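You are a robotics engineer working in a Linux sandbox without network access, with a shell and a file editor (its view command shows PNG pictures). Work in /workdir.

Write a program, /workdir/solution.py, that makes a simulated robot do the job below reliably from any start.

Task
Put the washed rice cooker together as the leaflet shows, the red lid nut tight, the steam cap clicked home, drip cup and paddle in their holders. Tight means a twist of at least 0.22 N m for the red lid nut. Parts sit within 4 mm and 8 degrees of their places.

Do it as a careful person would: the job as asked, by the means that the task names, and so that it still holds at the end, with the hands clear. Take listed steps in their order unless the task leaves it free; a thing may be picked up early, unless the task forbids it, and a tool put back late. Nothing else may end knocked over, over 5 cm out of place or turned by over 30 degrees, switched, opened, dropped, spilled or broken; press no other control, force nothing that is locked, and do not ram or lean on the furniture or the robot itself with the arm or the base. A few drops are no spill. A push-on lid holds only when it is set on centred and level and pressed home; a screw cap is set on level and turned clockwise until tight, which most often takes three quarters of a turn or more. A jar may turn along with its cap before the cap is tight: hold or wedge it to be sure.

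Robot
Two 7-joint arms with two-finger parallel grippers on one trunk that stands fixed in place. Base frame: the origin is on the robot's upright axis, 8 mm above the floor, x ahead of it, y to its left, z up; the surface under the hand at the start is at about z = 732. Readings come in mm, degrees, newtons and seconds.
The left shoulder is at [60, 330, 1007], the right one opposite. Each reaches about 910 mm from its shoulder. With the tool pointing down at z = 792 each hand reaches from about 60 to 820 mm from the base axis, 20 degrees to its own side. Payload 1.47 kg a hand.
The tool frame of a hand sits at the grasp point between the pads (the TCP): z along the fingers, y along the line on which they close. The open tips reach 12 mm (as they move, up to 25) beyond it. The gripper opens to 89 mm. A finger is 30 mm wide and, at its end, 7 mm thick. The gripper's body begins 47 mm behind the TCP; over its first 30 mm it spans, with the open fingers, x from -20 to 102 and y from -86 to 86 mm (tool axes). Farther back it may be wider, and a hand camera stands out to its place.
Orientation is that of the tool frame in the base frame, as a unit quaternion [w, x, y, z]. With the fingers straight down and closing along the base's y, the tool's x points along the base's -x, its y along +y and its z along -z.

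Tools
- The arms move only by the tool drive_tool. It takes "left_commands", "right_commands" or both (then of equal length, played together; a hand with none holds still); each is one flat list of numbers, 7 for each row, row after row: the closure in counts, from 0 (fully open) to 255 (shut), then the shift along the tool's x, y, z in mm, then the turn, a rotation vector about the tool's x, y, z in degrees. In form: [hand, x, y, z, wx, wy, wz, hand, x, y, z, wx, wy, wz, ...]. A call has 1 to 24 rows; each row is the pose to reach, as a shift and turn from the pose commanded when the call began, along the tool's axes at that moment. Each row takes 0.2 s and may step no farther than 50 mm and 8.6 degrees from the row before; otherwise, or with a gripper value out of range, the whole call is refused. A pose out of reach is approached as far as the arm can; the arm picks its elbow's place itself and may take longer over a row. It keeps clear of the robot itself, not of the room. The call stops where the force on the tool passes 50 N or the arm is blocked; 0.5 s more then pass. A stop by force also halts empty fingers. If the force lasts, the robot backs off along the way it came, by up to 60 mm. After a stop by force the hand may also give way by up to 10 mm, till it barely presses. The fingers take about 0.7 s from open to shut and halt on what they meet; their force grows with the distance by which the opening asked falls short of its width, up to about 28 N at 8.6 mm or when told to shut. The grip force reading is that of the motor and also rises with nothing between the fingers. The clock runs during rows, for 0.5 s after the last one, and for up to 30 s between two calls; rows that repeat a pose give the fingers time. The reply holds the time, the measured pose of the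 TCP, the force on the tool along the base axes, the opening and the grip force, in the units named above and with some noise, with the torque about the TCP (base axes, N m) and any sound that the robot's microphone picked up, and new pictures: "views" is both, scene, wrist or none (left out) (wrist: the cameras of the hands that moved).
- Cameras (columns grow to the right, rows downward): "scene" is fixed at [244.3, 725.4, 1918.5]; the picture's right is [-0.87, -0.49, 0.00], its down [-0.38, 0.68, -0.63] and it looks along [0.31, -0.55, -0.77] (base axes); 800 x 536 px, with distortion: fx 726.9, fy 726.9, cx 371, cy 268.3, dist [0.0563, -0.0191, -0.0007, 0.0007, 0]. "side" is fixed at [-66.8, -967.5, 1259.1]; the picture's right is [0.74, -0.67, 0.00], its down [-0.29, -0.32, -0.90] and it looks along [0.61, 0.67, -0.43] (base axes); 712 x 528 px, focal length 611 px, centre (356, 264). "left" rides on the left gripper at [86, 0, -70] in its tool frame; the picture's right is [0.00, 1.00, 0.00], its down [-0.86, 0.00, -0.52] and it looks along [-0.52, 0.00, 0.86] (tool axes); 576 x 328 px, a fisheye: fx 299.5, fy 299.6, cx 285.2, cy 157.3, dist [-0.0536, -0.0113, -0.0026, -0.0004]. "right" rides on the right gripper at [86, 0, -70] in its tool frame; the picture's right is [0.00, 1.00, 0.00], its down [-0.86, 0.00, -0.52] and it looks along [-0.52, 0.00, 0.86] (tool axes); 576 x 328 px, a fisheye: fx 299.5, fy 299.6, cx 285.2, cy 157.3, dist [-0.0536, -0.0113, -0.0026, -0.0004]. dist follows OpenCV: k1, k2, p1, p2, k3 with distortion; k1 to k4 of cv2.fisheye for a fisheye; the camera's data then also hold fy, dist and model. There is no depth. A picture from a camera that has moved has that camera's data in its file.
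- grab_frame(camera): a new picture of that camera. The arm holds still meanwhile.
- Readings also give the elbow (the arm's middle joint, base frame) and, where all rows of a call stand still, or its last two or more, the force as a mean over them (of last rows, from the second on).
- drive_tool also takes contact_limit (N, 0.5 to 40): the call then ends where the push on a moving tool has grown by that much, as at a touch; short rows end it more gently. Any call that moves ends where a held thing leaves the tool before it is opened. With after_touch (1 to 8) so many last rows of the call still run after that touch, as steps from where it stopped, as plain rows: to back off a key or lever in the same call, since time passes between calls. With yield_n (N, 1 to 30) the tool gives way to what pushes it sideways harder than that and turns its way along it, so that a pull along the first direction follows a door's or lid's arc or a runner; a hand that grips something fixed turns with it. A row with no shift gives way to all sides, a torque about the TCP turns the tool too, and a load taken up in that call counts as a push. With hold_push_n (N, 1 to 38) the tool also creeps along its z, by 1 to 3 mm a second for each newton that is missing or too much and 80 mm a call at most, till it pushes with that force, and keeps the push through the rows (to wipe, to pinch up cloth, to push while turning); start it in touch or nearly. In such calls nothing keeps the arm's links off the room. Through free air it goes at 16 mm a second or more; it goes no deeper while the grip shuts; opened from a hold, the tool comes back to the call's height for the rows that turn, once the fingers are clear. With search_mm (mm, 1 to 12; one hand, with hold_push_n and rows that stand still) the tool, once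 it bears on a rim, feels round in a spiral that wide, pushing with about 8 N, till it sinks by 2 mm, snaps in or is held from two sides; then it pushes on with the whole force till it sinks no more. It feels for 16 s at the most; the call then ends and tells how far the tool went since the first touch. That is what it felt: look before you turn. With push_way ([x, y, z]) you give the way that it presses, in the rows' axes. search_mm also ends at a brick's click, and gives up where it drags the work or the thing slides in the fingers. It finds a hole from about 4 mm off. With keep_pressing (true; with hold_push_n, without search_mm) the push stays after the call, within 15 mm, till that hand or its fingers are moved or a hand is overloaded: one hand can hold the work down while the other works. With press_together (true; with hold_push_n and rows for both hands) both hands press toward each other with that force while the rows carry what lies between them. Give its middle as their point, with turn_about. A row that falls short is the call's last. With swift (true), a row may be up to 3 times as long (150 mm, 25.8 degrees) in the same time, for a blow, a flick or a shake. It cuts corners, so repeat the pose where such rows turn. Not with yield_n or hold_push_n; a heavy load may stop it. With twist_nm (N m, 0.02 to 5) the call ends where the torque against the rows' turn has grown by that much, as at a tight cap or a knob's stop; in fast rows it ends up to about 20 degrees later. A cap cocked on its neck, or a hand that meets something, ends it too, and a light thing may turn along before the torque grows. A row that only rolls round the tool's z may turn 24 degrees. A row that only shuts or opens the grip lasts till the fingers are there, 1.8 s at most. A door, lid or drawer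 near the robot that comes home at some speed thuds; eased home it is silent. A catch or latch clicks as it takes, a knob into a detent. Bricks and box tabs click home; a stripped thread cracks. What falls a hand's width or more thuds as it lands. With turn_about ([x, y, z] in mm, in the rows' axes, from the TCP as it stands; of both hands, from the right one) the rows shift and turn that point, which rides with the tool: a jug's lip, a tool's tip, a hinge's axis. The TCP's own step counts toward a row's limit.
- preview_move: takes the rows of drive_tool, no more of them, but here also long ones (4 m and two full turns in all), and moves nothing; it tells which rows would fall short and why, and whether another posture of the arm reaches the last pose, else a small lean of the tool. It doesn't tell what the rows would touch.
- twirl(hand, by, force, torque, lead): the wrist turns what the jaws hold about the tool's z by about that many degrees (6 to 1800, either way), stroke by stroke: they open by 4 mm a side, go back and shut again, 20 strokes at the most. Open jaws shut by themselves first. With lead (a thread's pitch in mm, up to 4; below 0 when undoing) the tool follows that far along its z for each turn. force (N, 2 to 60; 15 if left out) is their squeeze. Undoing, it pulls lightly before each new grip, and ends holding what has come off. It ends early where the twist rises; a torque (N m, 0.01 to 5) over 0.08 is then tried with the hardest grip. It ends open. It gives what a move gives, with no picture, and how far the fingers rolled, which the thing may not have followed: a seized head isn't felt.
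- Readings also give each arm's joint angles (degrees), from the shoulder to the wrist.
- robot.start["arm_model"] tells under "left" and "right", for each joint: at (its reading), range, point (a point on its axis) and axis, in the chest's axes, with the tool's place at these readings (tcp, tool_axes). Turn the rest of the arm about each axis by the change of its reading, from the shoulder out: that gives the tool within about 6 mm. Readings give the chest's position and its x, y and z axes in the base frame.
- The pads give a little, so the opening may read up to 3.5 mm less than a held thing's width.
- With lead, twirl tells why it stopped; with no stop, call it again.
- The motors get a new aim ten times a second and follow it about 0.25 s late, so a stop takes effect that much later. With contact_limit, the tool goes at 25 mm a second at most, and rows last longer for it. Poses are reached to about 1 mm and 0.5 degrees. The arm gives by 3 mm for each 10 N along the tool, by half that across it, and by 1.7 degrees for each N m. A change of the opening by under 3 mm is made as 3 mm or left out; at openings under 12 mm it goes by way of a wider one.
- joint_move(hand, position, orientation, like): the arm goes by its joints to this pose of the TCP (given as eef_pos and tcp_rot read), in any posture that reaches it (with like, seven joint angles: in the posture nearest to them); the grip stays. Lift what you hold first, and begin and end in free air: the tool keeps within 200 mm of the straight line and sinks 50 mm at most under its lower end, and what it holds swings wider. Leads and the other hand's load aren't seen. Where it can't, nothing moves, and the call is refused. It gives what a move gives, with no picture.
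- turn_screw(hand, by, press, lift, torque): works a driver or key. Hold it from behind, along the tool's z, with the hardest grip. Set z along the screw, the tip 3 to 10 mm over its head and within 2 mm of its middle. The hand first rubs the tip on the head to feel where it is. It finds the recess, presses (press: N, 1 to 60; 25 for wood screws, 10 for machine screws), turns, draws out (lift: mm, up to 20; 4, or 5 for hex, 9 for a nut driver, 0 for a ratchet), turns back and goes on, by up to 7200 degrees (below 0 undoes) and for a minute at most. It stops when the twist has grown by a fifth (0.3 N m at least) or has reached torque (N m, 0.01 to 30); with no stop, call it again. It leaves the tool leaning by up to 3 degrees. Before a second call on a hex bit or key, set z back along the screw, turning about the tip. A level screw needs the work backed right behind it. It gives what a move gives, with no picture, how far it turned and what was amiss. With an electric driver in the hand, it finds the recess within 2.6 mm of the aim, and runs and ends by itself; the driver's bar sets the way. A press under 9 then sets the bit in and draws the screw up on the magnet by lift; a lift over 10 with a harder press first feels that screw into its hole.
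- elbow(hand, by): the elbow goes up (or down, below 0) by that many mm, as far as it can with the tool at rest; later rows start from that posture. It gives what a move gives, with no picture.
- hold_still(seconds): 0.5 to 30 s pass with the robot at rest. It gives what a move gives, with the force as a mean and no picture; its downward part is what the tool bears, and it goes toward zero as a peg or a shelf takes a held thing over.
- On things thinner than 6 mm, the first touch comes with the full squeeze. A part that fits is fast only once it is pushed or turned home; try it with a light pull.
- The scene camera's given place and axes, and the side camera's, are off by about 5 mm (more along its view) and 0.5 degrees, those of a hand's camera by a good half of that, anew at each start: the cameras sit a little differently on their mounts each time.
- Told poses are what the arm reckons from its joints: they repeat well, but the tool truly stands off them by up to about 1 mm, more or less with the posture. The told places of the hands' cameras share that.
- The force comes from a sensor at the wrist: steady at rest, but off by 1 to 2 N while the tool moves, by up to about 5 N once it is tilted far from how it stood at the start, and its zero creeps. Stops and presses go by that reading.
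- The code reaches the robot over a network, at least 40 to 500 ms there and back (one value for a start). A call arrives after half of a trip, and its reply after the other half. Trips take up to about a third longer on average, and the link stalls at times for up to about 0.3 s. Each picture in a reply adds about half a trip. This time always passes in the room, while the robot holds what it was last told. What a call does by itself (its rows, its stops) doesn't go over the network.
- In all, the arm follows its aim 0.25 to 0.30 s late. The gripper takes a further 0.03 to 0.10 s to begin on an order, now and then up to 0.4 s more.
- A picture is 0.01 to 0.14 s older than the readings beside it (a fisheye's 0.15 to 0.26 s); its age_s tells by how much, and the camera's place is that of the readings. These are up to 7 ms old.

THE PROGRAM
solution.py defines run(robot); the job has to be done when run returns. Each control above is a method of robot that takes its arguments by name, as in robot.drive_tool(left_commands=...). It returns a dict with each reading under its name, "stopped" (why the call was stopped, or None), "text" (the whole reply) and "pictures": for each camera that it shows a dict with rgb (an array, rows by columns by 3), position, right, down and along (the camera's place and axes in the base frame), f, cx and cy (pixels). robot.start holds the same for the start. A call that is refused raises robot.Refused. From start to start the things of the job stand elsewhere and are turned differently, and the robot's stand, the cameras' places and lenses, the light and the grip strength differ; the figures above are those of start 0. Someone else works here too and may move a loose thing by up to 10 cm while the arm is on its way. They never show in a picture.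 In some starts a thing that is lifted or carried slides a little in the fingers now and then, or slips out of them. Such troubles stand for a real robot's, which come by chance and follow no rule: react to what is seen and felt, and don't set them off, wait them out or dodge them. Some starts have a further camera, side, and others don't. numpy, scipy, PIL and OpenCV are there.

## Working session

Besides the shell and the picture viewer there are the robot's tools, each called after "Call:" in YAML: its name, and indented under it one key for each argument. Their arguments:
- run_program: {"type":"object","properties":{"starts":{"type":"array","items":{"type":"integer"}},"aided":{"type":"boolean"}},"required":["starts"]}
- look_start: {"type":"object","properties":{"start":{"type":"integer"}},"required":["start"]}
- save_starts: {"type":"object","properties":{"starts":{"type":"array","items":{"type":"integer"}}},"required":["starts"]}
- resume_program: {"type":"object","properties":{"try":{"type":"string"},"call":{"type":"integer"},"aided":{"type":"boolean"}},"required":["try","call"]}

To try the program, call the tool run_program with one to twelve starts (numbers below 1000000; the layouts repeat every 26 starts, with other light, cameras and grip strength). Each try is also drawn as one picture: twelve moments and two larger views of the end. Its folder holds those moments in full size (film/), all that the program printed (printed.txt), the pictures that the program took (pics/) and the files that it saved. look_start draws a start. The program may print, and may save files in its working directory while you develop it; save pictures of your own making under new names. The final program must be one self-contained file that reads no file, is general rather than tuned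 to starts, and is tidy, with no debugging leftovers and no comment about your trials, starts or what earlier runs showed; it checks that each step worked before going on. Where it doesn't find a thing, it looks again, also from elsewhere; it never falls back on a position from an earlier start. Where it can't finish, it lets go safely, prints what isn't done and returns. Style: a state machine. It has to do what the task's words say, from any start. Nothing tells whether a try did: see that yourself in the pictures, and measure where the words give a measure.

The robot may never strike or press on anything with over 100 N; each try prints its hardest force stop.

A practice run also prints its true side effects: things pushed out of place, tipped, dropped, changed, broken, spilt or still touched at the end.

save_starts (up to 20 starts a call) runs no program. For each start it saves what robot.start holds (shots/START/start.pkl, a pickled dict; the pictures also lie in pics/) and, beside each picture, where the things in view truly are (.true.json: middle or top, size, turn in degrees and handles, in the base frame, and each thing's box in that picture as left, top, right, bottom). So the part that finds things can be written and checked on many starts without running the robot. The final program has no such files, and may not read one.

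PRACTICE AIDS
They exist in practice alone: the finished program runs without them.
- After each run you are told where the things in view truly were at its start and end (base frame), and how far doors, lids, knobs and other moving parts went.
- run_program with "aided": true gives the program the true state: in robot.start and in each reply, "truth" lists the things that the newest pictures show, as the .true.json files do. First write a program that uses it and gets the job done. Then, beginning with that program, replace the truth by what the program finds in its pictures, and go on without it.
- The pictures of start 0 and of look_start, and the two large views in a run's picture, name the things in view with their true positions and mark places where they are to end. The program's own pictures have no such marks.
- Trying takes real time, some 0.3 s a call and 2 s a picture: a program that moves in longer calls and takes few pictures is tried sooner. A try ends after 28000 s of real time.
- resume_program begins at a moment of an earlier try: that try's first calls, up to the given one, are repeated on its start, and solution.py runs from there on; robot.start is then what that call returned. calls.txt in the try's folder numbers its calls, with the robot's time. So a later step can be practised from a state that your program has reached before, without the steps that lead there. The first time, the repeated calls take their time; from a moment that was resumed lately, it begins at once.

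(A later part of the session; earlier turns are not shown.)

Call:
run_program:
  starts: [0,1,3,4,5,6,7,8,9,10,11,12]
  aided: true

```text
start 0: the program ran to its end; ended at 765 s after 451 calls; force stops 0; side effects: none; picture: runs/022_start0/film.png
truly, at the start (base frame, mm): rice cooker body middle [669.0, -189.0, 806.0], turned -95.0 degrees; inner pot middle [888.0, 73.0, 788.0], turned -84.0 degrees; steaming insert middle [662.0, 62.0, 763.0], turned -95.0 degrees; grey sealing gasket middle [573.0, -442.0, 739.0], turned -100.0 degrees; steel pressure plate middle [815.0, -469.0, 758.0], turned -97.0 degrees; cream lid shell middle [527.0, -662.0, 752.0], turned -103.0 degrees; pressure weight middle [565.0, 103.0, 745.0], turned -94.0 degrees; red float pin middle [531.0, 323.0, 752.0], turned -87.0 degrees; drip cup middle [722.0, -618.0, 756.0], turned -125.0 degrees; rice paddle middle [606.0, 301.0, 819.0], turned -87.0 degrees; red lid nut middle [713.0, 179.0, 744.0], turned -81.0 degrees; black steam cap middle [538.0, 278.0, 755.0], turned -87.0 degrees; draining block middle [572.0, 299.0, 753.0], turned -87.0 degrees
truly, at the end (base frame, mm): rice cooker body middle [669.0, -189.0, 806.0], turned -95.0 degrees; inner pot middle [678.0, -191.0, 823.0], turned -96.0 degrees; steaming insert middle [679.0, -191.0, 802.0], turned -117.0 degrees; grey sealing gasket middle [678.0, -191.0, 862.0], turned -72.0 degrees; steel pressure plate middle [687.0, -192.0, 889.0], turned -96.0 degrees; cream lid shell middle [677.0, -192.0, 892.0], turned -96.0 degrees; pressure weight middle [728.0, -197.0, 913.0], turned -130.0 degrees; red float pin middle [694.0, -141.0, 891.0], turned -126.0 degrees; drip cup middle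 [690.0, -63.0, 806.0], turned -95.0 degrees; rice paddle middle [666.0, -328.0, 844.0], turned -5.0 degrees; red lid nut middle [677.0, -192.0, 908.0], turned -108.0 degrees; black steam cap middle [683.0, -245.0, 897.0], turned 174.0 degrees; draining block middle [572.0, 299.0, 753.0], turned -87.0 degrees
-------------------------------------------------------------------------------------------------------------------------------------------------------------------------------------------------------------------------------------------------------------------------------------------------------------------------------------------------------------------------------------------------------------------------------------------------------------------------------------------------------------------------------------------------------------------------------------------------------------------------------------------------------------------------------------------------------------------------------------------------------------------------------------------------------------------------------------------------------------------------------------------------------------------------------------------------------------------------------------------------------------------------------------------------------------------------------------------------------------------------------------------------------------------------------------------------------------------------------------------------------------------------------------------------------------------------------------------------------------------------------------------------------------------------------------------------------------------------------------------------------------------------------------------------------------------------------------------------------------------------------------------------------------------------------------------------------------------------------------------------------------------------------------------------------------------------------------------------------------------------------------------------------------------------------------------------------------------------------------------------------------------------------------------------------------------------------------------------------------------------------------------------------------------------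--------------------------------------------------------------------------------------------------------------------------------------------------------------------------------------------------------------------------------------------------------------------------------------------------------------------------------------------------------------------------------------------------------------------------

start 1: the program ran to its end; ended at 1768 s after 1405 calls; force stops 1, the hardest at 56 N; side effects: none; picture: runs/022_start1/film.png
truly, at the start (base frame, mm): rice cooker body middle [704.0, -98.0, 819.0], turned -90.0 degrees; inner pot middle [872.0, 208.0, 800.0], turned -98.0 degrees; steaming insert middle [675.0, 148.0, 775.0], turned -88.0 degrees; grey sealing gasket middle [632.0, -349.0, 751.0], turned -92.0 degrees; steel pressure plate middle [870.0, -357.0, 771.0], turned -90.0 degrees; cream lid shell middle [637.0, -572.0, 764.0], turned -102.0 degrees; pressure weight middle [565.0, 157.0, 758.0], turned -84.0 degrees; red float pin middle [629.0, 435.0, 764.0], turned -108.0 degrees; drip cup middle [826.0, -521.0, 768.0], turned -91.0 degrees; rice paddle middle [691.0, 388.0, 832.0], turned -108.0 degrees; red lid nut middle [483.0, 207.0, 756.0], turned -52.0 degrees; black steam cap middle [620.0, 391.0, 767.0], turned -108.0 degrees; draining block middle [660.0, 399.0, 765.0], turned -108.0 degrees
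truly, at the end (base frame, mm): rice cooker body middle [730.0, -168.0, 819.0], turned -126.0 degrees; inner pot middle [735.0, -175.0, 835.0], turned -125.0 degrees; steaming insert middle [737.0, -177.0, 814.0], turned -154.0 degrees; grey sealing gasket middle [737.0, -176.0, 874.0], turned -90.0 degrees; steel pressure plate middle [743.0, -181.0, 902.0], turned -127.0 degrees; cream lid shell middle [736.0, -175.0, 904.0], turned -128.0 degrees; pressure weight middle [565.0, 157.0, 758.0], turned -84.0 degrees; red float pin middle [615.0, 477.0, 764.0], turned -105.0 degrees; drip cup middle [826.0, -521.0, 768.0], turned -91.0 degrees; rice paddle middle [681.0, 435.0, 832.0], turned -104.0 degrees; red lid nut middle [735.0, -175.0, 920.0], turned -129.0 degrees; black steam cap middle [606.0, 366.0, 764.0], turned -146.0 degrees; draining block middle [648.0, 445.0, 765.0], turned -104.0 degrees
-------------------------------------------------------------------------------------------------------------------------------------------------------------------------------------------------------------------------------------------------------------------------------------------------------------------------------------------------------------------------------------------------------------------------------------------------------------------------------------------------------------------------------------------------------------------------------------------------------------------------------------------------------------------------------------------------------------------------------------------------------------------------------------------------------------------------------------------------------------------------------------------------------------------------------------------------------------------------------------------------------------------------------------------------------------------------------------------------------------------------------------------------------------------------------------------------------------------------------------------------------------------------------------------------------------------------------------------------------------------------------------------------------------------------------------------------------------------------------------------------------------------------------------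--------------------------------------------------------------------------------------------------------------------------------------------------------------------------------------------------------------------------------------------------------------------------------------------------------------------------------------------------------------------------------------------------------------------------------------------------------------------------------------------------------------------------------------------------------------------------------------------------------------------------------------------------------------------------------------------------------------------------------------------------------------------------------------------------------------------------------------------------------------------------------------------------------------------------------------------------------------------------------------------------------------------------------------------------------------

start 3: the program ran to its end; ended at 981 s after 574 calls; force stops 0; side effects: none; picture: runs/022_start3/film.png
truly, at the start (base frame, mm): rice cooker body middle [674.0, -238.0, 817.0], turned -98.0 degrees; inner pot middle [835.0, 19.0, 799.0], turned -99.0 degrees; steaming insert middle [614.0, 25.0, 774.0], turned -106.0 degrees; grey sealing gasket middle [469.0, -468.0, 750.0], turned -101.0 degrees; steel pressure plate middle [776.0, -526.0, 769.0], turned -99.0 degrees; cream lid shell middle [514.0, -705.0, 763.0], turned -100.0 degrees; pressure weight middle [693.0, 123.0, 756.0], turned -71.0 degrees; red float pin middle [602.0, 288.0, 763.0], turned -95.0 degrees; drip cup middle [690.0, -666.0, 767.0], turned -73.0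 degrees; rice paddle middle [674.0, 257.0, 830.0], turned -95.0 degrees; red lid nut middle [539.0, 179.0, 755.0], turned -109.0 degrees; black steam cap middle [604.0, 243.0, 766.0], turned -95.0 degrees; draining block middle [640.0, 260.0, 764.0], turned -95.0 degrees
truly, at the end (base frame, mm): rice cooker body middle [674.0, -238.0, 817.0], turned -98.0 degrees; inner pot middle [684.0, -239.0, 834.0], turned -99.0 degrees; steaming insert middle [684.0, -240.0, 813.0], turned -115.0 degrees; grey sealing gasket middle [683.0, -240.0, 873.0], turned -64.0 degrees; steel pressure plate middle [692.0, -241.0, 900.0], turned -99.0 degrees; cream lid shell middle [682.0, -240.0, 903.0], turned -99.0 degrees; pressure weight middle [734.0, -248.0, 924.0], turned -97.0 degrees; red float pin middle [702.0, -190.0, 902.0], turned -129.0 degrees; drip cup middle [690.0, -666.0, 767.0], turned -73.0 degrees; rice paddle middle [673.0, 257.0, 830.0], turned -95.0 degrees; red lid nut middle [683.0, -240.0, 919.0], turned -158.0 degrees; black steam cap middle [686.0, -293.0, 908.0], turned 172.0 degrees
---------------------------------------------------------------------------------------------------------------------------------------------------------------------------------------------------------------------------------------------------------------------------------------------------------------------------------------------------------------------------------------------------------------------------------------------------------------------------------------------------------------------------------------------------------------------------------------------------------------------------------------------------------------------------------------------------------------------------------------------------------------------------------------------------------------------------------------------------------------------------------------------------------------------------------------------------------------------------------------------------------------------------------------------------------------------------------------------------------------------------------------------------------------------------------------------------------------------------------------------------------------------------------------------------------------------------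------------------------------------------------------------------------------------------------------------------------------------------------------------------------------------------------------------------------------------------------------------------------------------------------------------------------------------------------------------------------------------------------------------------------------------------------------------------------------------------------------------------------------------------------------------------------------------------------------------------------------------------------------------------------------------------------------------------------------------------------------------------------------------------------------------------------------------------------------------------------------------------------------------------------------------------------------------------------------------------------------------------------------------------------------------------------------------------------------------------------------------------------------------------------------------------------------------------------------------------------------------------------

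start 4: the program ran to its end; ended at 620 s after 387 calls; force stops 0; side effects: none; picture: runs/022_start4/film.png
truly, at the start (base frame, mm): rice cooker body middle [669.0, -234.0, 822.0], turned -102.0 degrees; inner pot middle [872.0, 48.0, 803.0], turned -102.0 degrees; steaming insert middle [557.0, 38.0, 778.0], turned -105.0 degrees; grey sealing gasket middle [515.0, -482.0, 754.0], turned -94.0 degrees; steel pressure plate middle [766.0, -507.0, 774.0], turned -100.0 degrees; cream lid shell middle [558.0, -703.0, 767.0], turned -104.0 degrees; pressure weight middle [691.0, 68.0, 760.0], turned -85.0 degrees; red float pin middle [623.0, 279.0, 767.0], turned -108.0 degrees; drip cup middle [700.0, -688.0, 771.0], turned -78.0 degrees; rice paddle middle [686.0, 233.0, 835.0], turned -108.0 degrees; red lid nut middle [529.0, 174.0, 759.0], turned -109.0 degrees; black steam cap middle [614.0, 235.0, 770.0], turned -108.0 degrees
truly, at the end (base frame, mm): rice cooker body middle [669.0, -234.0, 822.0], turned -102.0 degrees; inner pot middle [679.0, -237.0, 838.0], turned -103.0 degrees; steaming insert middle [677.0, -237.0, 817.0], turned -118.0 degrees; grey sealing gasket middle [678.0, -237.0, 877.0], turned -62.0 degrees; steel pressure plate middle [687.0, -239.0, 905.0], turned -104.0 degrees; cream lid shell middle [678.0, -236.0, 907.0], turned -103.0 degrees; pressure weight middle [691.0, 68.0, 760.0], turned -85.0 degrees; red float pin middle [623.0, 279.0, 767.0], turned -108.0 degrees; drip cup middle [700.0, -688.0, 771.0], turned -78.0 degrees; rice paddle middle [686.0, 233.0, 835.0], turned -108.0 degrees; red lid nut middle [677.0, -236.0, 923.0], turned -160.0 degrees; black steam cap middle [567.0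, 79.0, 760.0], turned 172.0 degrees
-----------------------------------------------------------------------------------------------------------------------------------------------------------------------------------------------------------------------------------------------------------------------------------------------------------------------------------------------------------------------------------------------------------------------------------------------------------------------------------------------------------------------------------------------------------------------------------------------------------------------------------------------------------------------------------------------------------------------------------------------------------------------------------------------------------------------------------------------------------------------------------------------------------------------------------------------------------------------------------------------------------------------------------------------------------------------------------------------------------------------------------------------------------------------------------------------------------------------------------------------------------------------------------------------------------------------------------------------------------------------------------------------------------------------------------------------------------------------------------------------------------------------------------------------------------------------------------------------------------------------------------------------------------------------------------------------------------------------------------------------------------------------------------------------------------------------------------------------------------------------------------------------------------------------------------------------------------------------------------------------------------------------------------------------------------------------------------------------------------------------------------------------------------------------------------------------------------------------------------------------------------------------------------------------------------------------------------------------------------------------------------------------------------------------------------------------------------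----------------------------------------------------------------------------------------------------------------------------------------

start 5: the program ran to its end; ended at 1012 s after 682 calls; force stops 0; side effects: none; picture: runs/022_start5/film.png
truly, at the start (base frame, mm): rice cooker body middle [675.0, -161.0, 824.0], turned -90.0 degrees; inner pot middle [814.0, 119.0, 806.0], turned -81.0 degrees; steaming insert middle [544.0, 81.0, 781.0], turned -86.0 degrees; grey sealing gasket middle [554.0, -416.0, 757.0], turned -98.0 degrees; steel pressure plate middle [798.0, -425.0, 776.0], turned -92.0 degrees; cream lid shell middle [617.0, -639.0, 770.0], turned -85.0 degrees; pressure weight middle [634.0, 212.0, 763.0], turned -79.0 degrees; red float pin middle [554.0, 346.0, 770.0], turned -101.0 degrees; drip cup middle [820.0, -550.0, 774.0], turned -76.0 degrees; rice paddle middle [621.0, 307.0, 837.0], turned -101.0 degrees; red lid nut middle [504.0, 208.0, 762.0], turned -81.0 degrees; black steam cap middle [550.0, 301.0, 773.0], turned -101.0 degrees
truly, at the end (base frame, mm): rice cooker body middle [675.0, -161.0, 824.0], turned -90.0 degrees; inner pot middle [685.0, -162.0, 841.0], turned -93.0 degrees; steaming insert middle [685.0, -162.0, 820.0], turned -104.0 degrees; grey sealing gasket middle [684.0, -163.0, 880.0], turned -72.0 degrees; steel pressure plate middle [695.0, -163.0, 907.0], turned -91.0 degrees; cream lid shell middle [685.0, -163.0, 910.0], turned -91.0 degrees; pressure weight middle [737.0, -164.0, 931.0], turned -103.0 degrees; red float pin middle [698.0, -111.0, 909.0], turned -135.0 degrees; drip cup middle [684.0, -35.0, 824.0], turned -89.0 degrees; rice paddle middle [684.0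, -298.0, 862.0], turned 0.0 degrees; red lid nut middle [685.0, -163.0, 926.0], turned -123.0 degrees; black steam cap middle [697.0, -215.0, 915.0], turned 178.0 degrees; draining block middle [588.0, 314.0, 771.0], turned -101.0 degrees
------------------------------------------------------------------------------------------------------------------------------------------------------------------------------------------------------------------------------------------------------------------------------------------------------------------------------------------------------------------------------------------------------------------------------------------------------------------------------------------------------------------------------------------------------------------------------------------------------------------------------------------------------------------------------------------------------------------------------------------------------------------------------------------------------------------------------------------------------------------------------------------------------------------------------------------------------------------------------------------------------------------------------------------------------------------------------------------------------------------------------------------------------------------------------------------------------------------------------------------------------------------------------------------------------------------------------------------------------------------------------------------------------------------------------------------------------------------------------------------------------------------------------------------------------------------------------------------------------------------------------------------------------------------------------------------------------------------------------------------------------------------------------------------------------------------------------------------------------------------------------------------------------------------------------------------------------------------------------------------------------------------------------------------------------------------------------------------------------------------------------------------------------------------------------------------------------------------------------------------------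---------------------------------------------------------------------------------------------------------------------------------------------------------------------------------------------------------------------------------------------------------------------------------------------------------------------------------------------------

start 6: the program ran to its end; ended at 1269 s after 832 calls; force stops 0; side effects: none; picture: runs/022_start6/film.png
truly, at the start (base frame, mm): rice cooker body middle [644.0, -76.0, 816.0], turned -88.0 degrees; inner pot middle [896.0, 100.0, 797.0], turned -71.0 degrees; steaming insert middle [556.0, 166.0, 772.0], turned -90.0 degrees; grey sealing gasket middle [601.0, -341.0, 748.0], turned -94.0 degrees; steel pressure plate middle [833.0, -326.0, 768.0], turned -88.0 degrees; cream lid shell middle [595.0, -563.0, 761.0], turned -73.0 degrees; pressure weight middle [655.0, 305.0, 754.0], turned -81.0 degrees; red float pin middle [599.0, 424.0, 761.0], turned -67.0 degrees; drip cup middle [825.0, -501.0, 765.0], turned -74.0 degrees; rice paddle middle [676.0, 429.0, 829.0], turned -67.0 degrees; red lid nut middle [457.0, 278.0, 753.0], turned -93.0 degrees; black steam cap middle [621.0, 384.0, 764.0], turned -67.0 degrees; draining block middle [645.0, 416.0, 762.0], turned -67.0 degrees
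truly, at the end (base frame, mm): rice cooker body middle [644.0, -76.0, 816.0], turned -88.0 degrees; inner pot middle [654.0, -77.0, 832.0], turned -87.0 degrees; steaming insert middle [654.0, -79.0, 811.0], turned -117.0 degrees; grey sealing gasket middle [653.0, -78.0, 871.0], turned -75.0 degrees; steel pressure plate middle [662.0, -78.0, 899.0], turned -89.0 degrees; cream lid shell middle [652.0, -78.0, 901.0], turned -89.0 degrees; pressure weight middle [704.0, -76.0, 922.0], turned -102.0 degrees; red float pin middle [662.0, -26.0, 900.0], turned -104.0 degrees; drip cup middle [650.0, 51.0, 815.0], turned 92.0 degrees; rice paddle middle [657.0, -212.0, 854.0], turned 1.0 degrees; red lid nut middle [652.0, -78.0, 917.0], turned -129.0 degrees; black steam cap middle [665.0, -129.0, 906.0], turned -119.0 degrees; draining block middle [645.0, 416.0, 762.0], turned -67.0 degrees
----------------------------------------------------------------------------------------------------------------------------------------------------------------------------------------------------------------------------------------------------------------------------------------------------------------------------------------------------------------------------------------------------------------------------------------------------------------------------------------------------------------------------------------------------------------------------------------------------------------------------------------------------------------------------------------------------------------------------------------------------------------------------------------------------------------------------------------------------------------------------------------------------------------------------------------------------------------------------------------------------------------------------------------------------------------------------------------------------------------------------------------------------------------------------------------------------------------------------------------------------------------------------------------------------------------------------------------------------------------------------------------------------------------------------------------------------------------------------------------------------------------------------------------------------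-----------------------------------------------------------------------------------------------------------------------------------------------------------------------------------------------------------------------------------------------------------------------------------------------------------------------------------------------------------------------------------------------------------------------------------------------------------------------------------------------------------------------------------------------------------------------------------------------------------------------------------------------------------------------------------------------------------------------------------------------------------------------------------------------------------------------------------------------------------------------------------------------------------------------------------------------------------------------------------------------------------------------------------------------

start 7: the program ran to its end; ended at 884 s after 653 calls; force stops 0; side effects: none; picture: runs/022_start7/film.png
truly, at the start (base frame, mm): rice cooker body middle [645.0, -172.0, 817.0], turned -94.0 degrees; inner pot middle [867.0, 114.0, 798.0], turned -84.0 degrees; steaming insert middle [650.0, 65.0, 773.0], turned -97.0 degrees; grey sealing gasket middle [569.0, -431.0, 749.0], turned -99.0 degrees; steel pressure plate middle [794.0, -452.0, 769.0], turned -100.0 degrees; cream lid shell middle [540.0, -635.0, 762.0], turned -97.0 degrees; pressure weight middle [687.0, 187.0, 755.0], turned -84.0 degrees; red float pin middle [603.0, 322.0, 762.0], turned -79.0 degrees; drip cup middle [678.0, -625.0, 766.0], turned -74.0 degrees; rice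 paddle middle [680.0, 312.0, 830.0], turned -79.0 degrees; red lid nut middle [521.0, 90.0, 754.0], turned -131.0 degrees; black steam cap middle [617.0, 279.0, 765.0], turned -79.0 degrees
truly, at the end (base frame, mm): rice cooker body middle [645.0, -172.0, 817.0], turned -94.0 degrees; inner pot middle [654.0, -172.0, 833.0], turned -94.0 degrees; steaming insert middle [654.0, -172.0, 812.0], turned -115.0 degrees; grey sealing gasket middle [654.0, -172.0, 872.0], turned -76.0 degrees; steel pressure plate middle [662.0, -172.0, 900.0], turned -96.0 degrees; cream lid shell middle [653.0, -171.0, 902.0], turned -97.0 degrees; pressure weight middle [705.0, -177.0, 923.0], turned -106.0 degrees; red float pin middle [671.0, -120.0, 901.0], turned -112.0 degrees; drip cup middle [662.0, -47.0, 816.0], turned 86.0 degrees; rice paddle middle [642.0, -399.0, 747.0], turned -6.0 degrees; red lid nut middle [653.0, -171.0, 918.0], turned -175.0 degrees; black steam cap middle [658.0, -224.0, 907.0], turned -128.0 degrees; draining block middle [647.0, 306.0, 763.0], turned -79.0 degrees
------------------------------------------------------------------------------------------------------------------------------------------------------------------------------------------------------------------------------------------------------------------------------------------------------------------------------------------------------------------------------------------------------------------------------------------------------------------------------------------------------------------------------------------------------------------------------------------------------------------------------------------------------------------------------------------------------------------------------------------------------------------------------------------------------------------------------------------------------------------------------------------------------------------------------------------------------------------------------------------------------------------------------------------------------------------------------------------------------------------------------------------------------------------------------------------------------------------------------------------------------------------------------------------------------------------------------------------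---------------------------------------------------------------------------------------------------------------------------------------------------------------------------------------------------------------------------------------------------------------------------------------------------------------------------------------------------------------------------------------------------------------------------------------------------------------------------------------------------------------------------------------------------------------------------------------------------------------------------------------------------------------------------------------------------------------------------------------------------------------------------------------------------------------------------------------------------------------------------------------------------------------------------------------------------------------------------------------------------------------------------------------------------------------------------------------------------------------------------------------------------------------------------------------------------------------------------------------------------------

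start 8: the program ran to its end; ended at 1159 s after 674 calls; force stops 0; side effects: none; picture: runs/022_start8/film.png
truly, at the start (base frame, mm): rice cooker body middle [674.0, -181.0, 813.0], turned -99.0 degrees; inner pot middle [882.0, 106.0, 795.0], turned -86.0 degrees; steaming insert middle [633.0, 65.0, 770.0], turned -108.0 degrees; grey sealing gasket middle [579.0, -421.0, 746.0], turned -104.0 degrees; steel pressure plate middle [787.0, -467.0, 765.0], turned -95.0 degrees; cream lid shell middle [601.0, -660.0, 759.0], turned -81.0 degrees; pressure weight middle [749.0, 206.0, 752.0], turned -98.0 degrees; red float pin middle [567.0, 340.0, 759.0], turned -99.0 degrees; drip cup middle [772.0, -629.0, 763.0], turned -70.0 degrees; rice paddle middle [636.0, 303.0, 826.0], turned -99.0 degrees; red lid nut middle [628.0, 194.0, 751.0], turned -70.0 degrees; black steam cap middle [565.0, 294.0, 762.0], turned -99.0 degrees; draining block middle [603.0, 309.0, 760.0], turned -99.0 degrees
truly, at the end (base frame, mm): rice cooker body middle [674.0, -181.0, 813.0], turned -99.0 degrees; inner pot middle [683.0, -182.0, 830.0], turned -101.0 degrees; steaming insert middle [683.0, -181.0, 809.0], turned -140.0 degrees; grey sealing gasket middle [683.0, -183.0, 869.0], turned -82.0 degrees; steel pressure plate middle [691.0, -185.0, 896.0], turned -99.0 degrees; cream lid shell middle [681.0, -184.0, 899.0], turned -98.0 degrees; pressure weight middle [734.0, -192.0, 920.0], turned -121.0 degrees; red float pin middle [837.0, -112.0, 745.0], turned -115.0 degrees; drip cup middle [700.0, -57.0, 813.0], turned 82.0 degrees; rice paddle middle [661.0, -318.0, 851.0], turned -9.0 degrees; red lid nut middle [682.0, -184.0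, 915.0], turned -115.0 degrees; black steam cap middle [686.0, -237.0, 904.0], turned -86.0 degrees; draining block middle [602.0, 309.0, 760.0], turned -99.0 degrees
------------------------------------------------------------------------------------------------------------------------------------------------------------------------------------------------------------------------------------------------------------------------------------------------------------------------------------------------------------------------------------------------------------------------------------------------------------------------------------------------------------------------------------------------------------------------------------------------------------------------------------------------------------------------------------------------------------------------------------------------------------------------------------------------------------------------------------------------------------------------------------------------------------------------------------------------------------------------------------------------------------------------------------------------------------------------------------------------------------------------------------------------------------------------------------------------------------------------------------------------------------------------------------------------------------------------------------------------------------------------------------------------------------------------------------------------------------------------------------------------------------------------------------------------------------------------------------------------------------------------------------------------------------------------------------------------------------------------------------------------------------------------------------------------------------------------------------------------------------------------------------------------------------------------------------------------------------------------------------------------------------------------------------------------------------------------------------------------------------------------------------------------------------------------------------------------------------------------------------------------------------------------------------------------------------------------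---------------------------------------------------------------------------------------------------------------------------------------------------------------------------------------------------------------------------------------------------------------------------

start 9: the program ran to its end; ended at 278 s after 66 calls; force stops 0; side effects: none; picture: runs/022_start9/film.png
truly, at the start (base frame, mm): rice cooker body middle [655.0, 2.0, 822.0], turned -81.0 degrees; inner pot middle [830.0, 288.0, 804.0], turned -85.0 degrees; steaming insert middle [613.0, 243.0, 779.0], turned -93.0 degrees; grey sealing gasket middle [618.0, -267.0, 755.0], turned -88.0 degrees; steel pressure plate middle [822.0, -257.0, 774.0], turned -85.0 degrees; cream lid shell middle [652.0, -493.0, 768.0], turned -56.0 degrees; pressure weight middle [467.0, 221.0, 761.0], turned -104.0 degrees; red float pin middle [549.0, 529.0, 768.0], turned -87.0 degrees; drip cup middle [870.0, -419.0, 772.0], turned -99.0 degrees; rice paddle middle [624.0, 508.0, 835.0], turned -87.0 degrees; red lid nut middle [450.0, 307.0, 759.0], turned -95.0 degrees; black steam cap middle [557.0, 484.0, 770.0], turned -87.0 degrees
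truly, at the end (base frame, mm): rice cooker body middle [655.0, 2.0, 822.0], turned -81.0 degrees; inner pot middle [830.0, 288.0, 804.0], turned -85.0 degrees; steaming insert middle [613.0, 243.0, 779.0], turned -93.0 degrees; grey sealing gasket middle [618.0, -267.0, 755.0], turned -88.0 degrees; steel pressure plate middle [822.0, -257.0, 774.0], turned -85.0 degrees; cream lid shell middle [652.0, -493.0, 768.0], turned -56.0 degrees; pressure weight middle [467.0, 221.0, 761.0], turned -104.0 degrees; red float pin middle [549.0, 529.0, 768.0], turned -87.0 degrees; drip cup middle [870.0, -419.0, 772.0], turned -99.0 degrees; rice paddle middle [624.0, 508.0, 835.0], turned -87.0 degrees; red lid nut middle [450.0, 307.0, 759.0], turned -95.0 degrees; black steam cap middle [557.0, 484.0, 770.0], turned -87.0 degrees; draining block middle [590.0, 506.0, 769.0], turned -87.0 degrees
----------------------------------------------------------------------------------------------------------------------------------------------------------------------------------------------------------------------------------------------------------------------------------------------------------------------------------------------------------------------------------------------------------------------------------------------------------------------------------------------------------------------------------------------------------------------------------------------------------------------------------------------------------------------------------------------------------------------------------------------------------------------------------------------------------------------------------------------------------------------------------------------------------------------------------------------------------------------------------------------------------------------------------------------------------------------------------------------------------------------------------------------------------------------------------------------------------------------------------------------------------------------------------------------------------------------------------------------------------------------------------------------------------------------------------------------------------------------------------------------------------------------------------------------------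-----------------------------------------------------------------------------------------------------------------------------------------------------------------------------------------------------------------------------------------------------------------------------------------------------------------------------------------------------------------------------------------------------------------------------------------------------------------------------------------------------------------------------------------------------------------------------------------------------------------------------------------------------------------------------------------------------------------------------------------------------------------------------------------------------------------------------------------------------------------------------------------------------------------------------------------------------------------------------------------------------------------------------------------------

start 10: the program ran to its end; ended at 884 s after 484 calls; force stops 0; side effects: none; picture: runs/022_start10/film.png
truly, at the start (base frame, mm): rice cooker body middle [685.0, -122.0, 823.0], turned -92.0 degrees; inner pot middle [866.0, 193.0, 804.0], turned -104.0 degrees; steaming insert middle [559.0, 131.0, 779.0], turned -98.0 degrees; grey sealing gasket middle [643.0, -378.0, 755.0], turned -89.0 degrees; steel pressure plate middle [864.0, -371.0, 775.0], turned -90.0 degrees; cream lid shell middle [629.0, -623.0, 768.0], turned -119.0 degrees; pressure weight middle [648.0, 250.0, 762.0], turned -63.0 degrees; red float pin middle [562.0, 362.0, 768.0], turned -85.0 degrees; drip cup middle [870.0, -505.0, 772.0], turned -96.0 degrees;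 rice paddle middle [637.0, 344.0, 836.0], turned -85.0 degrees; red lid nut middle [584.0, 245.0, 760.0], turned -90.0 degrees; black steam cap middle [571.0, 318.0, 771.0], turned -85.0 degrees
truly, at the end (base frame, mm): rice cooker body middle [685.0, -122.0, 823.0], turned -92.0 degrees; inner pot middle [694.0, -124.0, 839.0], turned -92.0 degrees; steaming insert middle [694.0, -124.0, 818.0], turned -115.0 degrees; grey sealing gasket middle [694.0, -125.0, 878.0], turned -46.0 degrees; steel pressure plate middle [704.0, -126.0, 906.0], turned -92.0 degrees; cream lid shell middle [694.0, -125.0, 908.0], turned -92.0 degrees; pressure weight middle [747.0, -127.0, 930.0], turned -95.0 degrees; red float pin middle [708.0, -73.0, 907.0], turned -123.0 degrees; drip cup middle [700.0, 2.0, 822.0], turned -92.0 degrees; rice paddle middle [690.0, -260.0, 861.0], turned -2.0 degrees; red lid nut middle [695.0, -125.0, 924.0], turned -131.0 degrees; black steam cap middle [704.0, -177.0, 913.0], turned -138.0 degrees; draining block middle [604.0, 341.0, 769.0], turned -85.0 degrees
----------------------------------------------------------------------------------------------------------------------------------------------------------------------------------------------------------------------------------------------------------------------------------------------------------------------------------------------------------------------------------------------------------------------------------------------------------------------------------------------------------------------------------------------------------------------------------------------------------------------------------------------------------------------------------------------------------------------------------------------------------------------------------------------------------------------------------------------------------------------------------------------------------------------------------------------------------------------------------------------------------------------------------------------------------------------------------------------------------------------------------------------------------------------------------------------------------------------------------------------------------------------------------------------------------------------------------------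-----------------------------------------------------------------------------------------------------------------------------------------------------------------------------------------------------------------------------------------------------------------------------------------------------------------------------------------------------------------------------------------------------------------------------------------------------------------------------------------------------------------------------------------------------------------------------------------------------------------------------------------------------------------------------------------------------------------------------------------------------------------------------------------------------------------------------------------------------------------------------------------------------------------------------------------------------------------------------------------------------------------------------------------------------------------------------------------------------------------------------------------------------------------------------------------------------------------------------------------------------------

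start 11: the program ran to its end; ended at 711 s after 464 calls; force stops 0; side effects: none; picture: runs/022_start11/film.png
truly, at the start (base frame, mm): rice cooker body middle [675.0, -224.0, 816.0], turned -98.0 degrees; inner pot middle [840.0, 33.0, 798.0], turned -100.0 degrees; steaming insert middle [632.0, 19.0, 773.0], turned -101.0 degrees; grey sealing gasket middle [589.0, -477.0, 749.0], turned -106.0 degrees; steel pressure plate middle [798.0, -519.0, 768.0], turned -102.0 degrees; cream lid shell middle [549.0, -689.0, 762.0], turned -107.0 degrees; pressure weight middle [679.0, 127.0, 755.0], turned -97.0 degrees; red float pin middle [575.0, 287.0, 762.0], turned -75.0 degrees; drip cup middle [775.0, -652.0, 766.0], turned -71.0 degrees; rice paddle middle [652.0, 281.0, 829.0], turned -75.0 degrees; red lid nut middle [513.0, 125.0, 754.0], turned -64.0 degrees; black steam cap middle [591.0, 245.0, 765.0], turned -75.0 degrees; draining block middle [620.0, 273.0, 763.0], turned -75.0 degrees
truly, at the end (base frame, mm): rice cooker body middle [675.0, -224.0, 816.0], turned -98.0 degrees; inner pot middle [684.0, -227.0, 833.0], turned -98.0 degrees; steaming insert middle [684.0, -227.0, 812.0], turned -109.0 degrees; grey sealing gasket middle [683.0, -227.0, 872.0], turned -84.0 degrees; steel pressure plate middle [692.0, -228.0, 899.0], turned -99.0 degrees; cream lid shell middle [683.0, -227.0, 902.0], turned -98.0 degrees; pressure weight middle [733.0, -235.0, 923.0], turned -120.0 degrees; red float pin middle [702.0, -177.0, 901.0], turned -113.0 degrees; drip cup middle [700.0, -100.0, 816.0], turned 83.0 degrees; rice paddle middle [666.0, -362.0, 854.0], turned -8.0 degrees; red lid nut middle [683.0, -227.0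, 918.0], turned -111.0 degrees; black steam cap middle [687.0, -280.0, 907.0], turned -174.0 degrees; draining block middle [620.0, 273.0, 763.0], turned -75.0 degrees
-----------------------------------------------------------------------------------------------------------------------------------------------------------------------------------------------------------------------------------------------------------------------------------------------------------------------------------------------------------------------------------------------------------------------------------------------------------------------------------------------------------------------------------------------------------------------------------------------------------------------------------------------------------------------------------------------------------------------------------------------------------------------------------------------------------------------------------------------------------------------------------------------------------------------------------------------------------------------------------------------------------------------------------------------------------------------------------------------------------------------------------------------------------------------------------------------------------------------------------------------------------------------------------------------------------------------------------------------------------------------------------------------------------------------------------------------------------------------------------------------------------------------------------------------------------------------------------------------------------------------------------------------------------------------------------------------------------------------------------------------------------------------------------------------------------------------------------------------------------------------------------------------------------------------------------------------------------------------------------------------------------------------------------------------------------------------------------------------------------------------------------------------------------------------------------------------------------------------------------------------------------------------------------------------------------------------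----------------------------------------------------------------------------------------------------------------------------------------------------------------------------------------------------------------------------------------------------------------------------

start 12: the program ran to its end; ended at 584 s after 345 calls; force stops 0; side effects: none; picture: runs/022_start12/film.png
truly, at the start (base frame, mm): rice cooker body middle [669.0, -167.0, 819.0], turned -90.0 degrees; inner pot middle [856.0, 116.0, 801.0], turned -95.0 degrees; steaming insert middle [630.0, 66.0, 776.0], turned -85.0 degrees; grey sealing gasket middle [589.0, -412.0, 752.0], turned -90.0 degrees; steel pressure plate middle [798.0, -426.0, 771.0], turned -89.0 degrees; cream lid shell middle [660.0, -626.0, 765.0], turned -89.0 degrees; pressure weight middle [489.0, 117.0, 758.0], turned -98.0 degrees; red float pin middle [487.0, 338.0, 765.0], turned -80.0 degrees; drip cup middle [795.0, -605.0, 769.0], turned -115.0 degrees; rice paddle middle [564.0, 326.0, 832.0], turned -80.0 degrees; red lid nut middle [630.0, 211.0, 756.0], turned -76.0 degrees; black steam cap middle [501.0, 295.0, 767.0], turned -80.0 degrees
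truly, at the end (base frame, mm): rice cooker body middle [669.0, -167.0, 819.0], turned -90.0 degrees; inner pot middle [678.0, -178.0, 898.0], turned -95.0 degrees; steaming insert middle [630.0, 66.0, 776.0], turned -85.0 degrees; grey sealing gasket middle [589.0, -412.0, 752.0], turned -90.0 degrees; steel pressure plate middle [798.0, -426.0, 771.0], turned -89.0 degrees; cream lid shell middle [660.0, -626.0, 765.0], turned -89.0 degrees; pressure weight middle [489.0, 117.0, 758.0], turned -98.0 degrees; red float pin middle [487.0, 338.0, 765.0], turned -80.0 degrees; drip cup middle [795.0, -605.0, 769.0], turned -115.0 degrees; rice paddle middle [564.0, 326.0, 832.0], turned -80.0 degrees; red lid nut middle [630.0, 211.0, 756.0], turned -76.0 degrees; black steam cap middle [501.0, 295.0, 767.0], turned -80.0 degrees; draining block middle [531.0, 321.0, 766.0], turned -80.0 degrees
-------------------------------------------------------------------------------------------------------------------------------------------------------------------------------------------------------------------------------------------------------------------------------------------------------------------------------------------------------------------------------------------------------------------------------------------------------------------------------------------------------------------------------------------------------------------------------------------------------------------------------------------------------------------------------------------------------------------------------------------------------------------------------------------------------------------------------------------------------------------------------------------------------------------------------------------------------------------------------------------------------------------------------------------------------------------------------------------------------------------------------------------------------------------------------------------------------------------------------------------------------------------------------------------------------------------------------------------------------------------------------------------------------------------------------------------------------------------------------------------------------------------------------------------------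--------------------------------------------------------------------------------------------------------------------------------------------------------------------------------------------------------------------------------------------------------------------------------------------------------------------------------------------------------------------------------------------------------------------------------------------------------------------------------------------------------------------------------------------------------------------------------------------------------------------------------------------------------------------------------------------------------------------------------------------------------------------------------------------------------------------------------------------------------------------------------------------------------------------------------------------------------------------------------------------------------------------------------------------------
```

```bash
cd /workdir; python dev/rep.py 022
```

```text
022_start0 |pot l40 |insert r15 |gasket r0 <<Trouble: the right arm was stopped on its way: stopped in row 9 (right hand): the held thing left the tool; th>> RECOVER SEARCH r0 |insert |plate r30 |lid r-15 (alig body 0.31 e1.5) |nut l40 |cap r30 |pin l30 |weight r15 |lid |paddle r-65 (appr paddle 0.62 e2.9) |cup r15 | END [] t765 paddle 5.8/6
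022_start1 |pot l40 |insert r22 |gasket r15 |insert |plate r30 |lid r-15 (alig body 0.36 e0.8) |nut r12 |cap l45 (alig body 0.16 e43.4) (alig lid 0.14 e58.2) (alig body 0.10 e46.6) (alig lid 0.02 e62.9) (alig body 0.10 e51.6) (alig lid 0.12 e68.2) lower:78 (alig body 0.09 e54.6) (alig lid 0.07 e66.3) (alig body 0.07 e54.5) (alig lid 0.12 e66.3) (alig body 0.08 e53.9) (alig lid 0.05 e67.1) lower:71 (alig body 0.09 e56.5) (alig lid 0.05 e67.1) (alig body 0.07 e57.4) (alig lid 0.05 e67.3) (alig body 0.05 e57.0) (alig lid 0.05 e66.0) lower:69 (alig body 0.04 e57.2) (alig lid 0.07 e68.1) (alig body 0.08 e57.3) (alig lid 0.07 e67.0) (alig body 0.04 e58.8) (alig lid 0.05 e67.8) lower:16 (alig body 0.08 e57.6) (alig lid 0.05 e69.1) (alig body 0.02 e58.0) (alig lid 0.05 e68.7) (alig body 0.02 e58.2) (alig lid 0.02 e68.0) <<Trouble: the steam cap does not go into its seat>> RECOVER PUT_BACK l45 (alig body 0.13 e57.9) (alig lid 0.07 e73.4) (alig body 0.18 e56.5) (alig lid 0.07 e72.9) (alig body 0.18 e56.9) (alig lid 0.05 e73.6) lower:68 (alig body 0.07 e60.3) (alig lid 0.12 e71.0) (alig body 0.11 e58.5) (alig lid 0.05 e71.2) (alig body 0.05 e58.6) (alig lid 0.07 e71.1) lower:64 (alig body 0.11 e61.3) (alig lid 0.07 e70.6) (alig body 0.09 e59.3) (alig lid 0.05 e71.5) (alig body 0.07 e59.0) (alig lid 0.07 e70.5) lower:64 (alig body 0.09 e61.0) (alig lid 0.07 e73.2) (alig body 0.07 e60.8) (alig lid 0.02 e72.5) (alig body 0.07 e61.1) (alig lid 0.07 e73.7) lower:15 (alig body 0.12 e61.0) (alig lid 0.07 e72.8) (alig body 0.08 e61.6) (alig lid 0.05 e73.1) (alig body 0.09 e61.1) (alig lid 0.05 e72.9) <<Trouble: the steam cap does not go into its seat>> RECOVER PUT_BACK l45 (alig body 0.13 e61.1) (alig lid 0.10 e75.9) (alig body 0.12 e60.8) (alig lid 0.02 e74.5) (alig body 0.17 e60.4) (alig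 lid 0.05 e76.8) lower:69 (alig body 0.11 e64.4) (alig lid 0.05 e81.4) (alig body 0.12 e63.8) (alig lid 0.07 e81.5) (alig body 0.16 e64.4) (alig lid 0.02 e81.0) lower:67 (alig body 0.14 e67.7) (alig lid 0.05 e82.7) (alig body 0.11 e69.0) (alig lid 0.10 e84.1) (alig body 0.07 e68.5) (alig lid 0.07 e84.0) lower:74 (alig body 0.03 e70.8) (alig lid 0.14 e85.8) lower:16 (alig body 0.17 e70.4) (alig lid 0.14 e87.2) <<Trouble: the steam cap does not go into its seat>> RECOVER PUT_BACK l45 (appr cap 0.68 e11.4) (alig body 0.08 e71.4) (alig lid 0.14 e82.5) lower:65 (alig body 0.09 e70.9) (alig lid 0.26 e82.6) (alig body 0.10 e71.1) (alig lid 0.14 e82.4) lower:64 (alig body 0.06 e69.8) (alig lid 0.05 e82.4) (alig body 0.11 e69.7) (alig lid 0.10 e81.9) lower:64 (alig body 0.08 e71.3) (alig lid 0.07 e80.8) (alig body 0.06 e71.3) (alig lid 0.10 e80.3) (alig body 0.09 e70.8) (alig lid 0.05 e80.0) lower:15 (alig body 0.09 e72.3) (alig lid 0.11 e79.1) (alig body 0.09 e69.8) (alig lid 0.20 e79.6) (alig body 0.05 e70.1) (alig lid 0.24 e75.5) <<Trouble: the steam cap does not go into its seat>> RECOVER PUT_BACK <<Trouble: the left arm was stopped on its way: stopped in row 4 (left hand): the force on the tool passed its l>> RECOVER PUT_BACK <<Trouble: a pose is out of the left arm's reach>> RECOVER PUT_BACK <<Not done: steam cap, float pin, pressure weight, rice paddle, drip cup>> END ['cap'] t1768 cap 617.3/90 pin 652.6/0 weight 452.2/0 paddle 716.4/0 cup 452.4/0
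022_start10 |pot l40 |insert r8 |gasket r15 |insert |plate r30 |lid r0 |nut r25 |cap l45 (alig lid 0.51 e0.9) |pin l30 |weight r45 |lid |paddle l-35> (appr paddle 0.69 e5.9) r-65 lower:34 |cup r45> l30 (alig cup 0.80 e2.4) | END [] t884 paddle 4.9/3
022_start11 |pot l40 |insert r8 |gasket r0 |insert |plate r30 |lid r-15 (alig body 0.36 e1.4) |nut r12 |cap r30 (alig lid 0.72 e2.9) |pin r30 |weight r30 |lid |paddle r-65 lower:18 |cup r45> r10 lower:13 | END [] t711 paddle 5.3/4
022_start12 |pot l40 (alig pot 0.29 e26.1) lower:58 (alig pot 0.30 e25.8) lower:65 (alig pot 0.27 e26.4) lower:62 (alig pot 0.26 e26.4) lower:21 (alig pot 0.31 e25.7) <<Trouble: the inner pot does not go into its seat>> RECOVER PUT_BACK <<Trouble: the inner pot slipped out of the fingers>> RECOVER SEARCH <<Not found: inner pot>> <<Not done: inner pot, steaming insert, sealing gasket, pressure plate, lid shell, red lid nut, steam cap, float>> END ['pot'] t583 pot 62.6/34 insert 243.4/0 gasket 286.0/0 plate 308.7/0 lid 477.8/0 nut 417.4/0 cap 568.1/0 pin 517.5/0 weight 410.1/0 paddle 636.7/1 cup 577.6/0
022_start3 |pot l40 |insert r8 |gasket r0 <<Trouble: the sealing gasket slipped out of the fingers>> RECOVER SEARCH r0 |insert |plate r15 |lid r-15 (alig lid 0.19 e11.4) (alig body 0.36 e1.6) lower:59 (alig body 0.36 e1.6) |nut r12 |cap r30 |pin l45 |weight r30 lower:37 |lid |paddle l-35> <<Trouble: a pose is out of the left arm's reach>> RECOVER SEARCH <<Not found: rice paddle>> <<Not done: rice paddle, drip cup>> END ['paddle'] t981 pot 3.3/0 paddle 628.5/1 cup 553.2/0
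022_start4 |pot l50 |insert r8 |gasket r0 |insert |plate r15 |lid r-15 (alig body 0.31 e0.9) |nut r12 |cap r30 <<Trouble: the right arm was stopped on its way: stopped in row 20 (right hand): the held thing left the tool; t>> RECOVER SEARCH r0 (appr cap 0.29 e3.0) SEARCH r0 (appr cap 0.41 e1.8) <<Trouble: the fingers did not close on the steam cap>> RECOVER SEARCH r0 (appr cap 0.41 e1.7) <<Trouble: the fingers did not close on the steam cap>> RECOVER SEARCH r0 (appr cap 0.42 e1.4) <<Trouble: the fingers did not close on the steam cap>> RECOVER SEARCH r0 (appr cap 0.35 e2.0) SEARCH r0 (appr cap 0.42 e1.4) <<Trouble: the fingers did not close on the steam cap>> RECOVER SEARCH r0 (appr cap 0.40 e1.6) <<Trouble: the fingers did not close on the steam cap>> RECOVER <<Not done: steam cap, float pin, pressure weight, rice paddle, drip cup>> END ['cap'] t620 cap 415.6/180 pin 494.9/0 weight 360.7/0 paddle 600.5/1 cup 577.0/0
022_start5 |pot l40 <<Trouble: the fingers did not close on the inner pot>> RECOVER SEARCH r40 (alig body 0.43 e1.0) |insert r8 |gasket r0 |insert |plate r15 |lid r-15 (alig body 0.36 e1.3) |nut r12 |cap r30 lower:42 (alig lid 0.66 e2.3) |pin l30 |weight r30 (alig lid 0.78 e3.2) lower:32 |lid |paddle l-35> (appr paddle 0.68 e2.6) r-65 lower:13 |cup r30> r15 lower:54 (alig cup 0.71 e3.1) lower:44 (alig cup 0.78 e2.8) lower:42 | END [] t1011 paddle 4.1/3
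022_start6 |pot l40 (appr pot 0.94 e2.5) <<Trouble: the fingers did not close on the inner pot>> RECOVER SEARCH l40 (alig pot 0.61 e5.4) (alig body 0.73 e3.2) (alig pot 0.55 e5.4) (alig body 0.64 e3.3) lower:90 (alig body 0.75 e3.1) |insert r15 |gasket r0 |insert |plate r30 |lid r-15 (alig body 0.36 e0.7) |nut r12 |cap l30 |pin l30 (alig pin 0.83 e2.3) |weight l30 (alig weight 0.56 e13.7) lower:54 (alig weight 0.58 e13.6) lower:63 (alig weight 0.60 e13.9) lower:65 (alig weight 0.67 e13.8) (alig weight 0.58 e15.4) <<Trouble: the pressure weight does not go into its seat>> RECOVER PUT_BACK l30 (alig weight 0.85 e2.4) (alig weight 0.96 e2.6) |lid r0 RECENTRE |paddle l-45> (appr paddle 0.67 e2.9) r-65 (alig paddle 0.69 e2.5) |cup r30> l0 (alig cup 0.97 e3.1) (alig body 0.53 e1.6) lower:17 | END [] t1269 paddle 3.4/3
022_start7 |pot l40 <<Trouble: the fingers did not close on the inner pot>> RECOVER SEARCH l40 |insert r15 |gasket r0 |insert |plate r15 |lid r-15 (alig body 0.31 e0.7) |nut r0 |cap l45 (alig lid 0.44 e0.7) lower:13 |pin l30 |weight l45 |lid |paddle l-45> r-65 (alig paddle 0.22 e35.5) lower:64 (alig paddle 0.25 e40.7) lower:64 (alig paddle 0.30 e41.9) lower:66 (chec paddle 0.09 e24.4) (chec paddle 0.53 e108.1) |cup r10 lower:15 | END [] t884 pot 3.2/0 insert 3.2/0 gasket 3.2/0 plate 3.9/0 lid 4.1/0 nut 4.1/0 cap 5.3/0 pin 4.6/0 paddle 142.6/88
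022_start8 |pot l40 |insert r15 <<Trouble: the fingers did not close on the steaming insert>> RECOVER SEARCH r8 |gasket r15 |insert |plate r15 <<Trouble: the right arm was stopped on its way: stopped in row 6 (right hand): the held thing left the tool; th>> RECOVER SEARCH r15 <<Trouble: the right arm was stopped on its way: stopped in row 8 (right hand): the held thing left the tool; th>> RECOVER SEARCH r15 |lid r-15 (alig lid 0.13 e14.9) (alig body 0.32 e1.5) lower:51 (alig body 0.36 e1.5) |nut r25 |cap r30 |pin l45 lower:14 (chec pin 0.93 e152.9) |weight l45 |lid |paddle l-35> (appr paddle 0.51 e0.9) r-65 lower:61 |cup r30> r15 lower:14 | END [] t1159 pot 3.0/0 insert 3.9/0 pin 205.4/83 paddle 4.4/5
022_start9 |pot <<Not found: drip cup>> <<Not done: inner pot, steaming insert, sealing gasket, pressure plate, lid shell, red lid nut, steam cap, float>> END ['pot'] t278 pot 333.6/0 insert 250.5/0 gasket 298.3/0 plate 326.5/0 lid 513.5/0 nut 408.2/0 cap 565.9/0 pin 508.8/0 weight 367.1/0 paddle 639.4/1 cup 593.2/0
```

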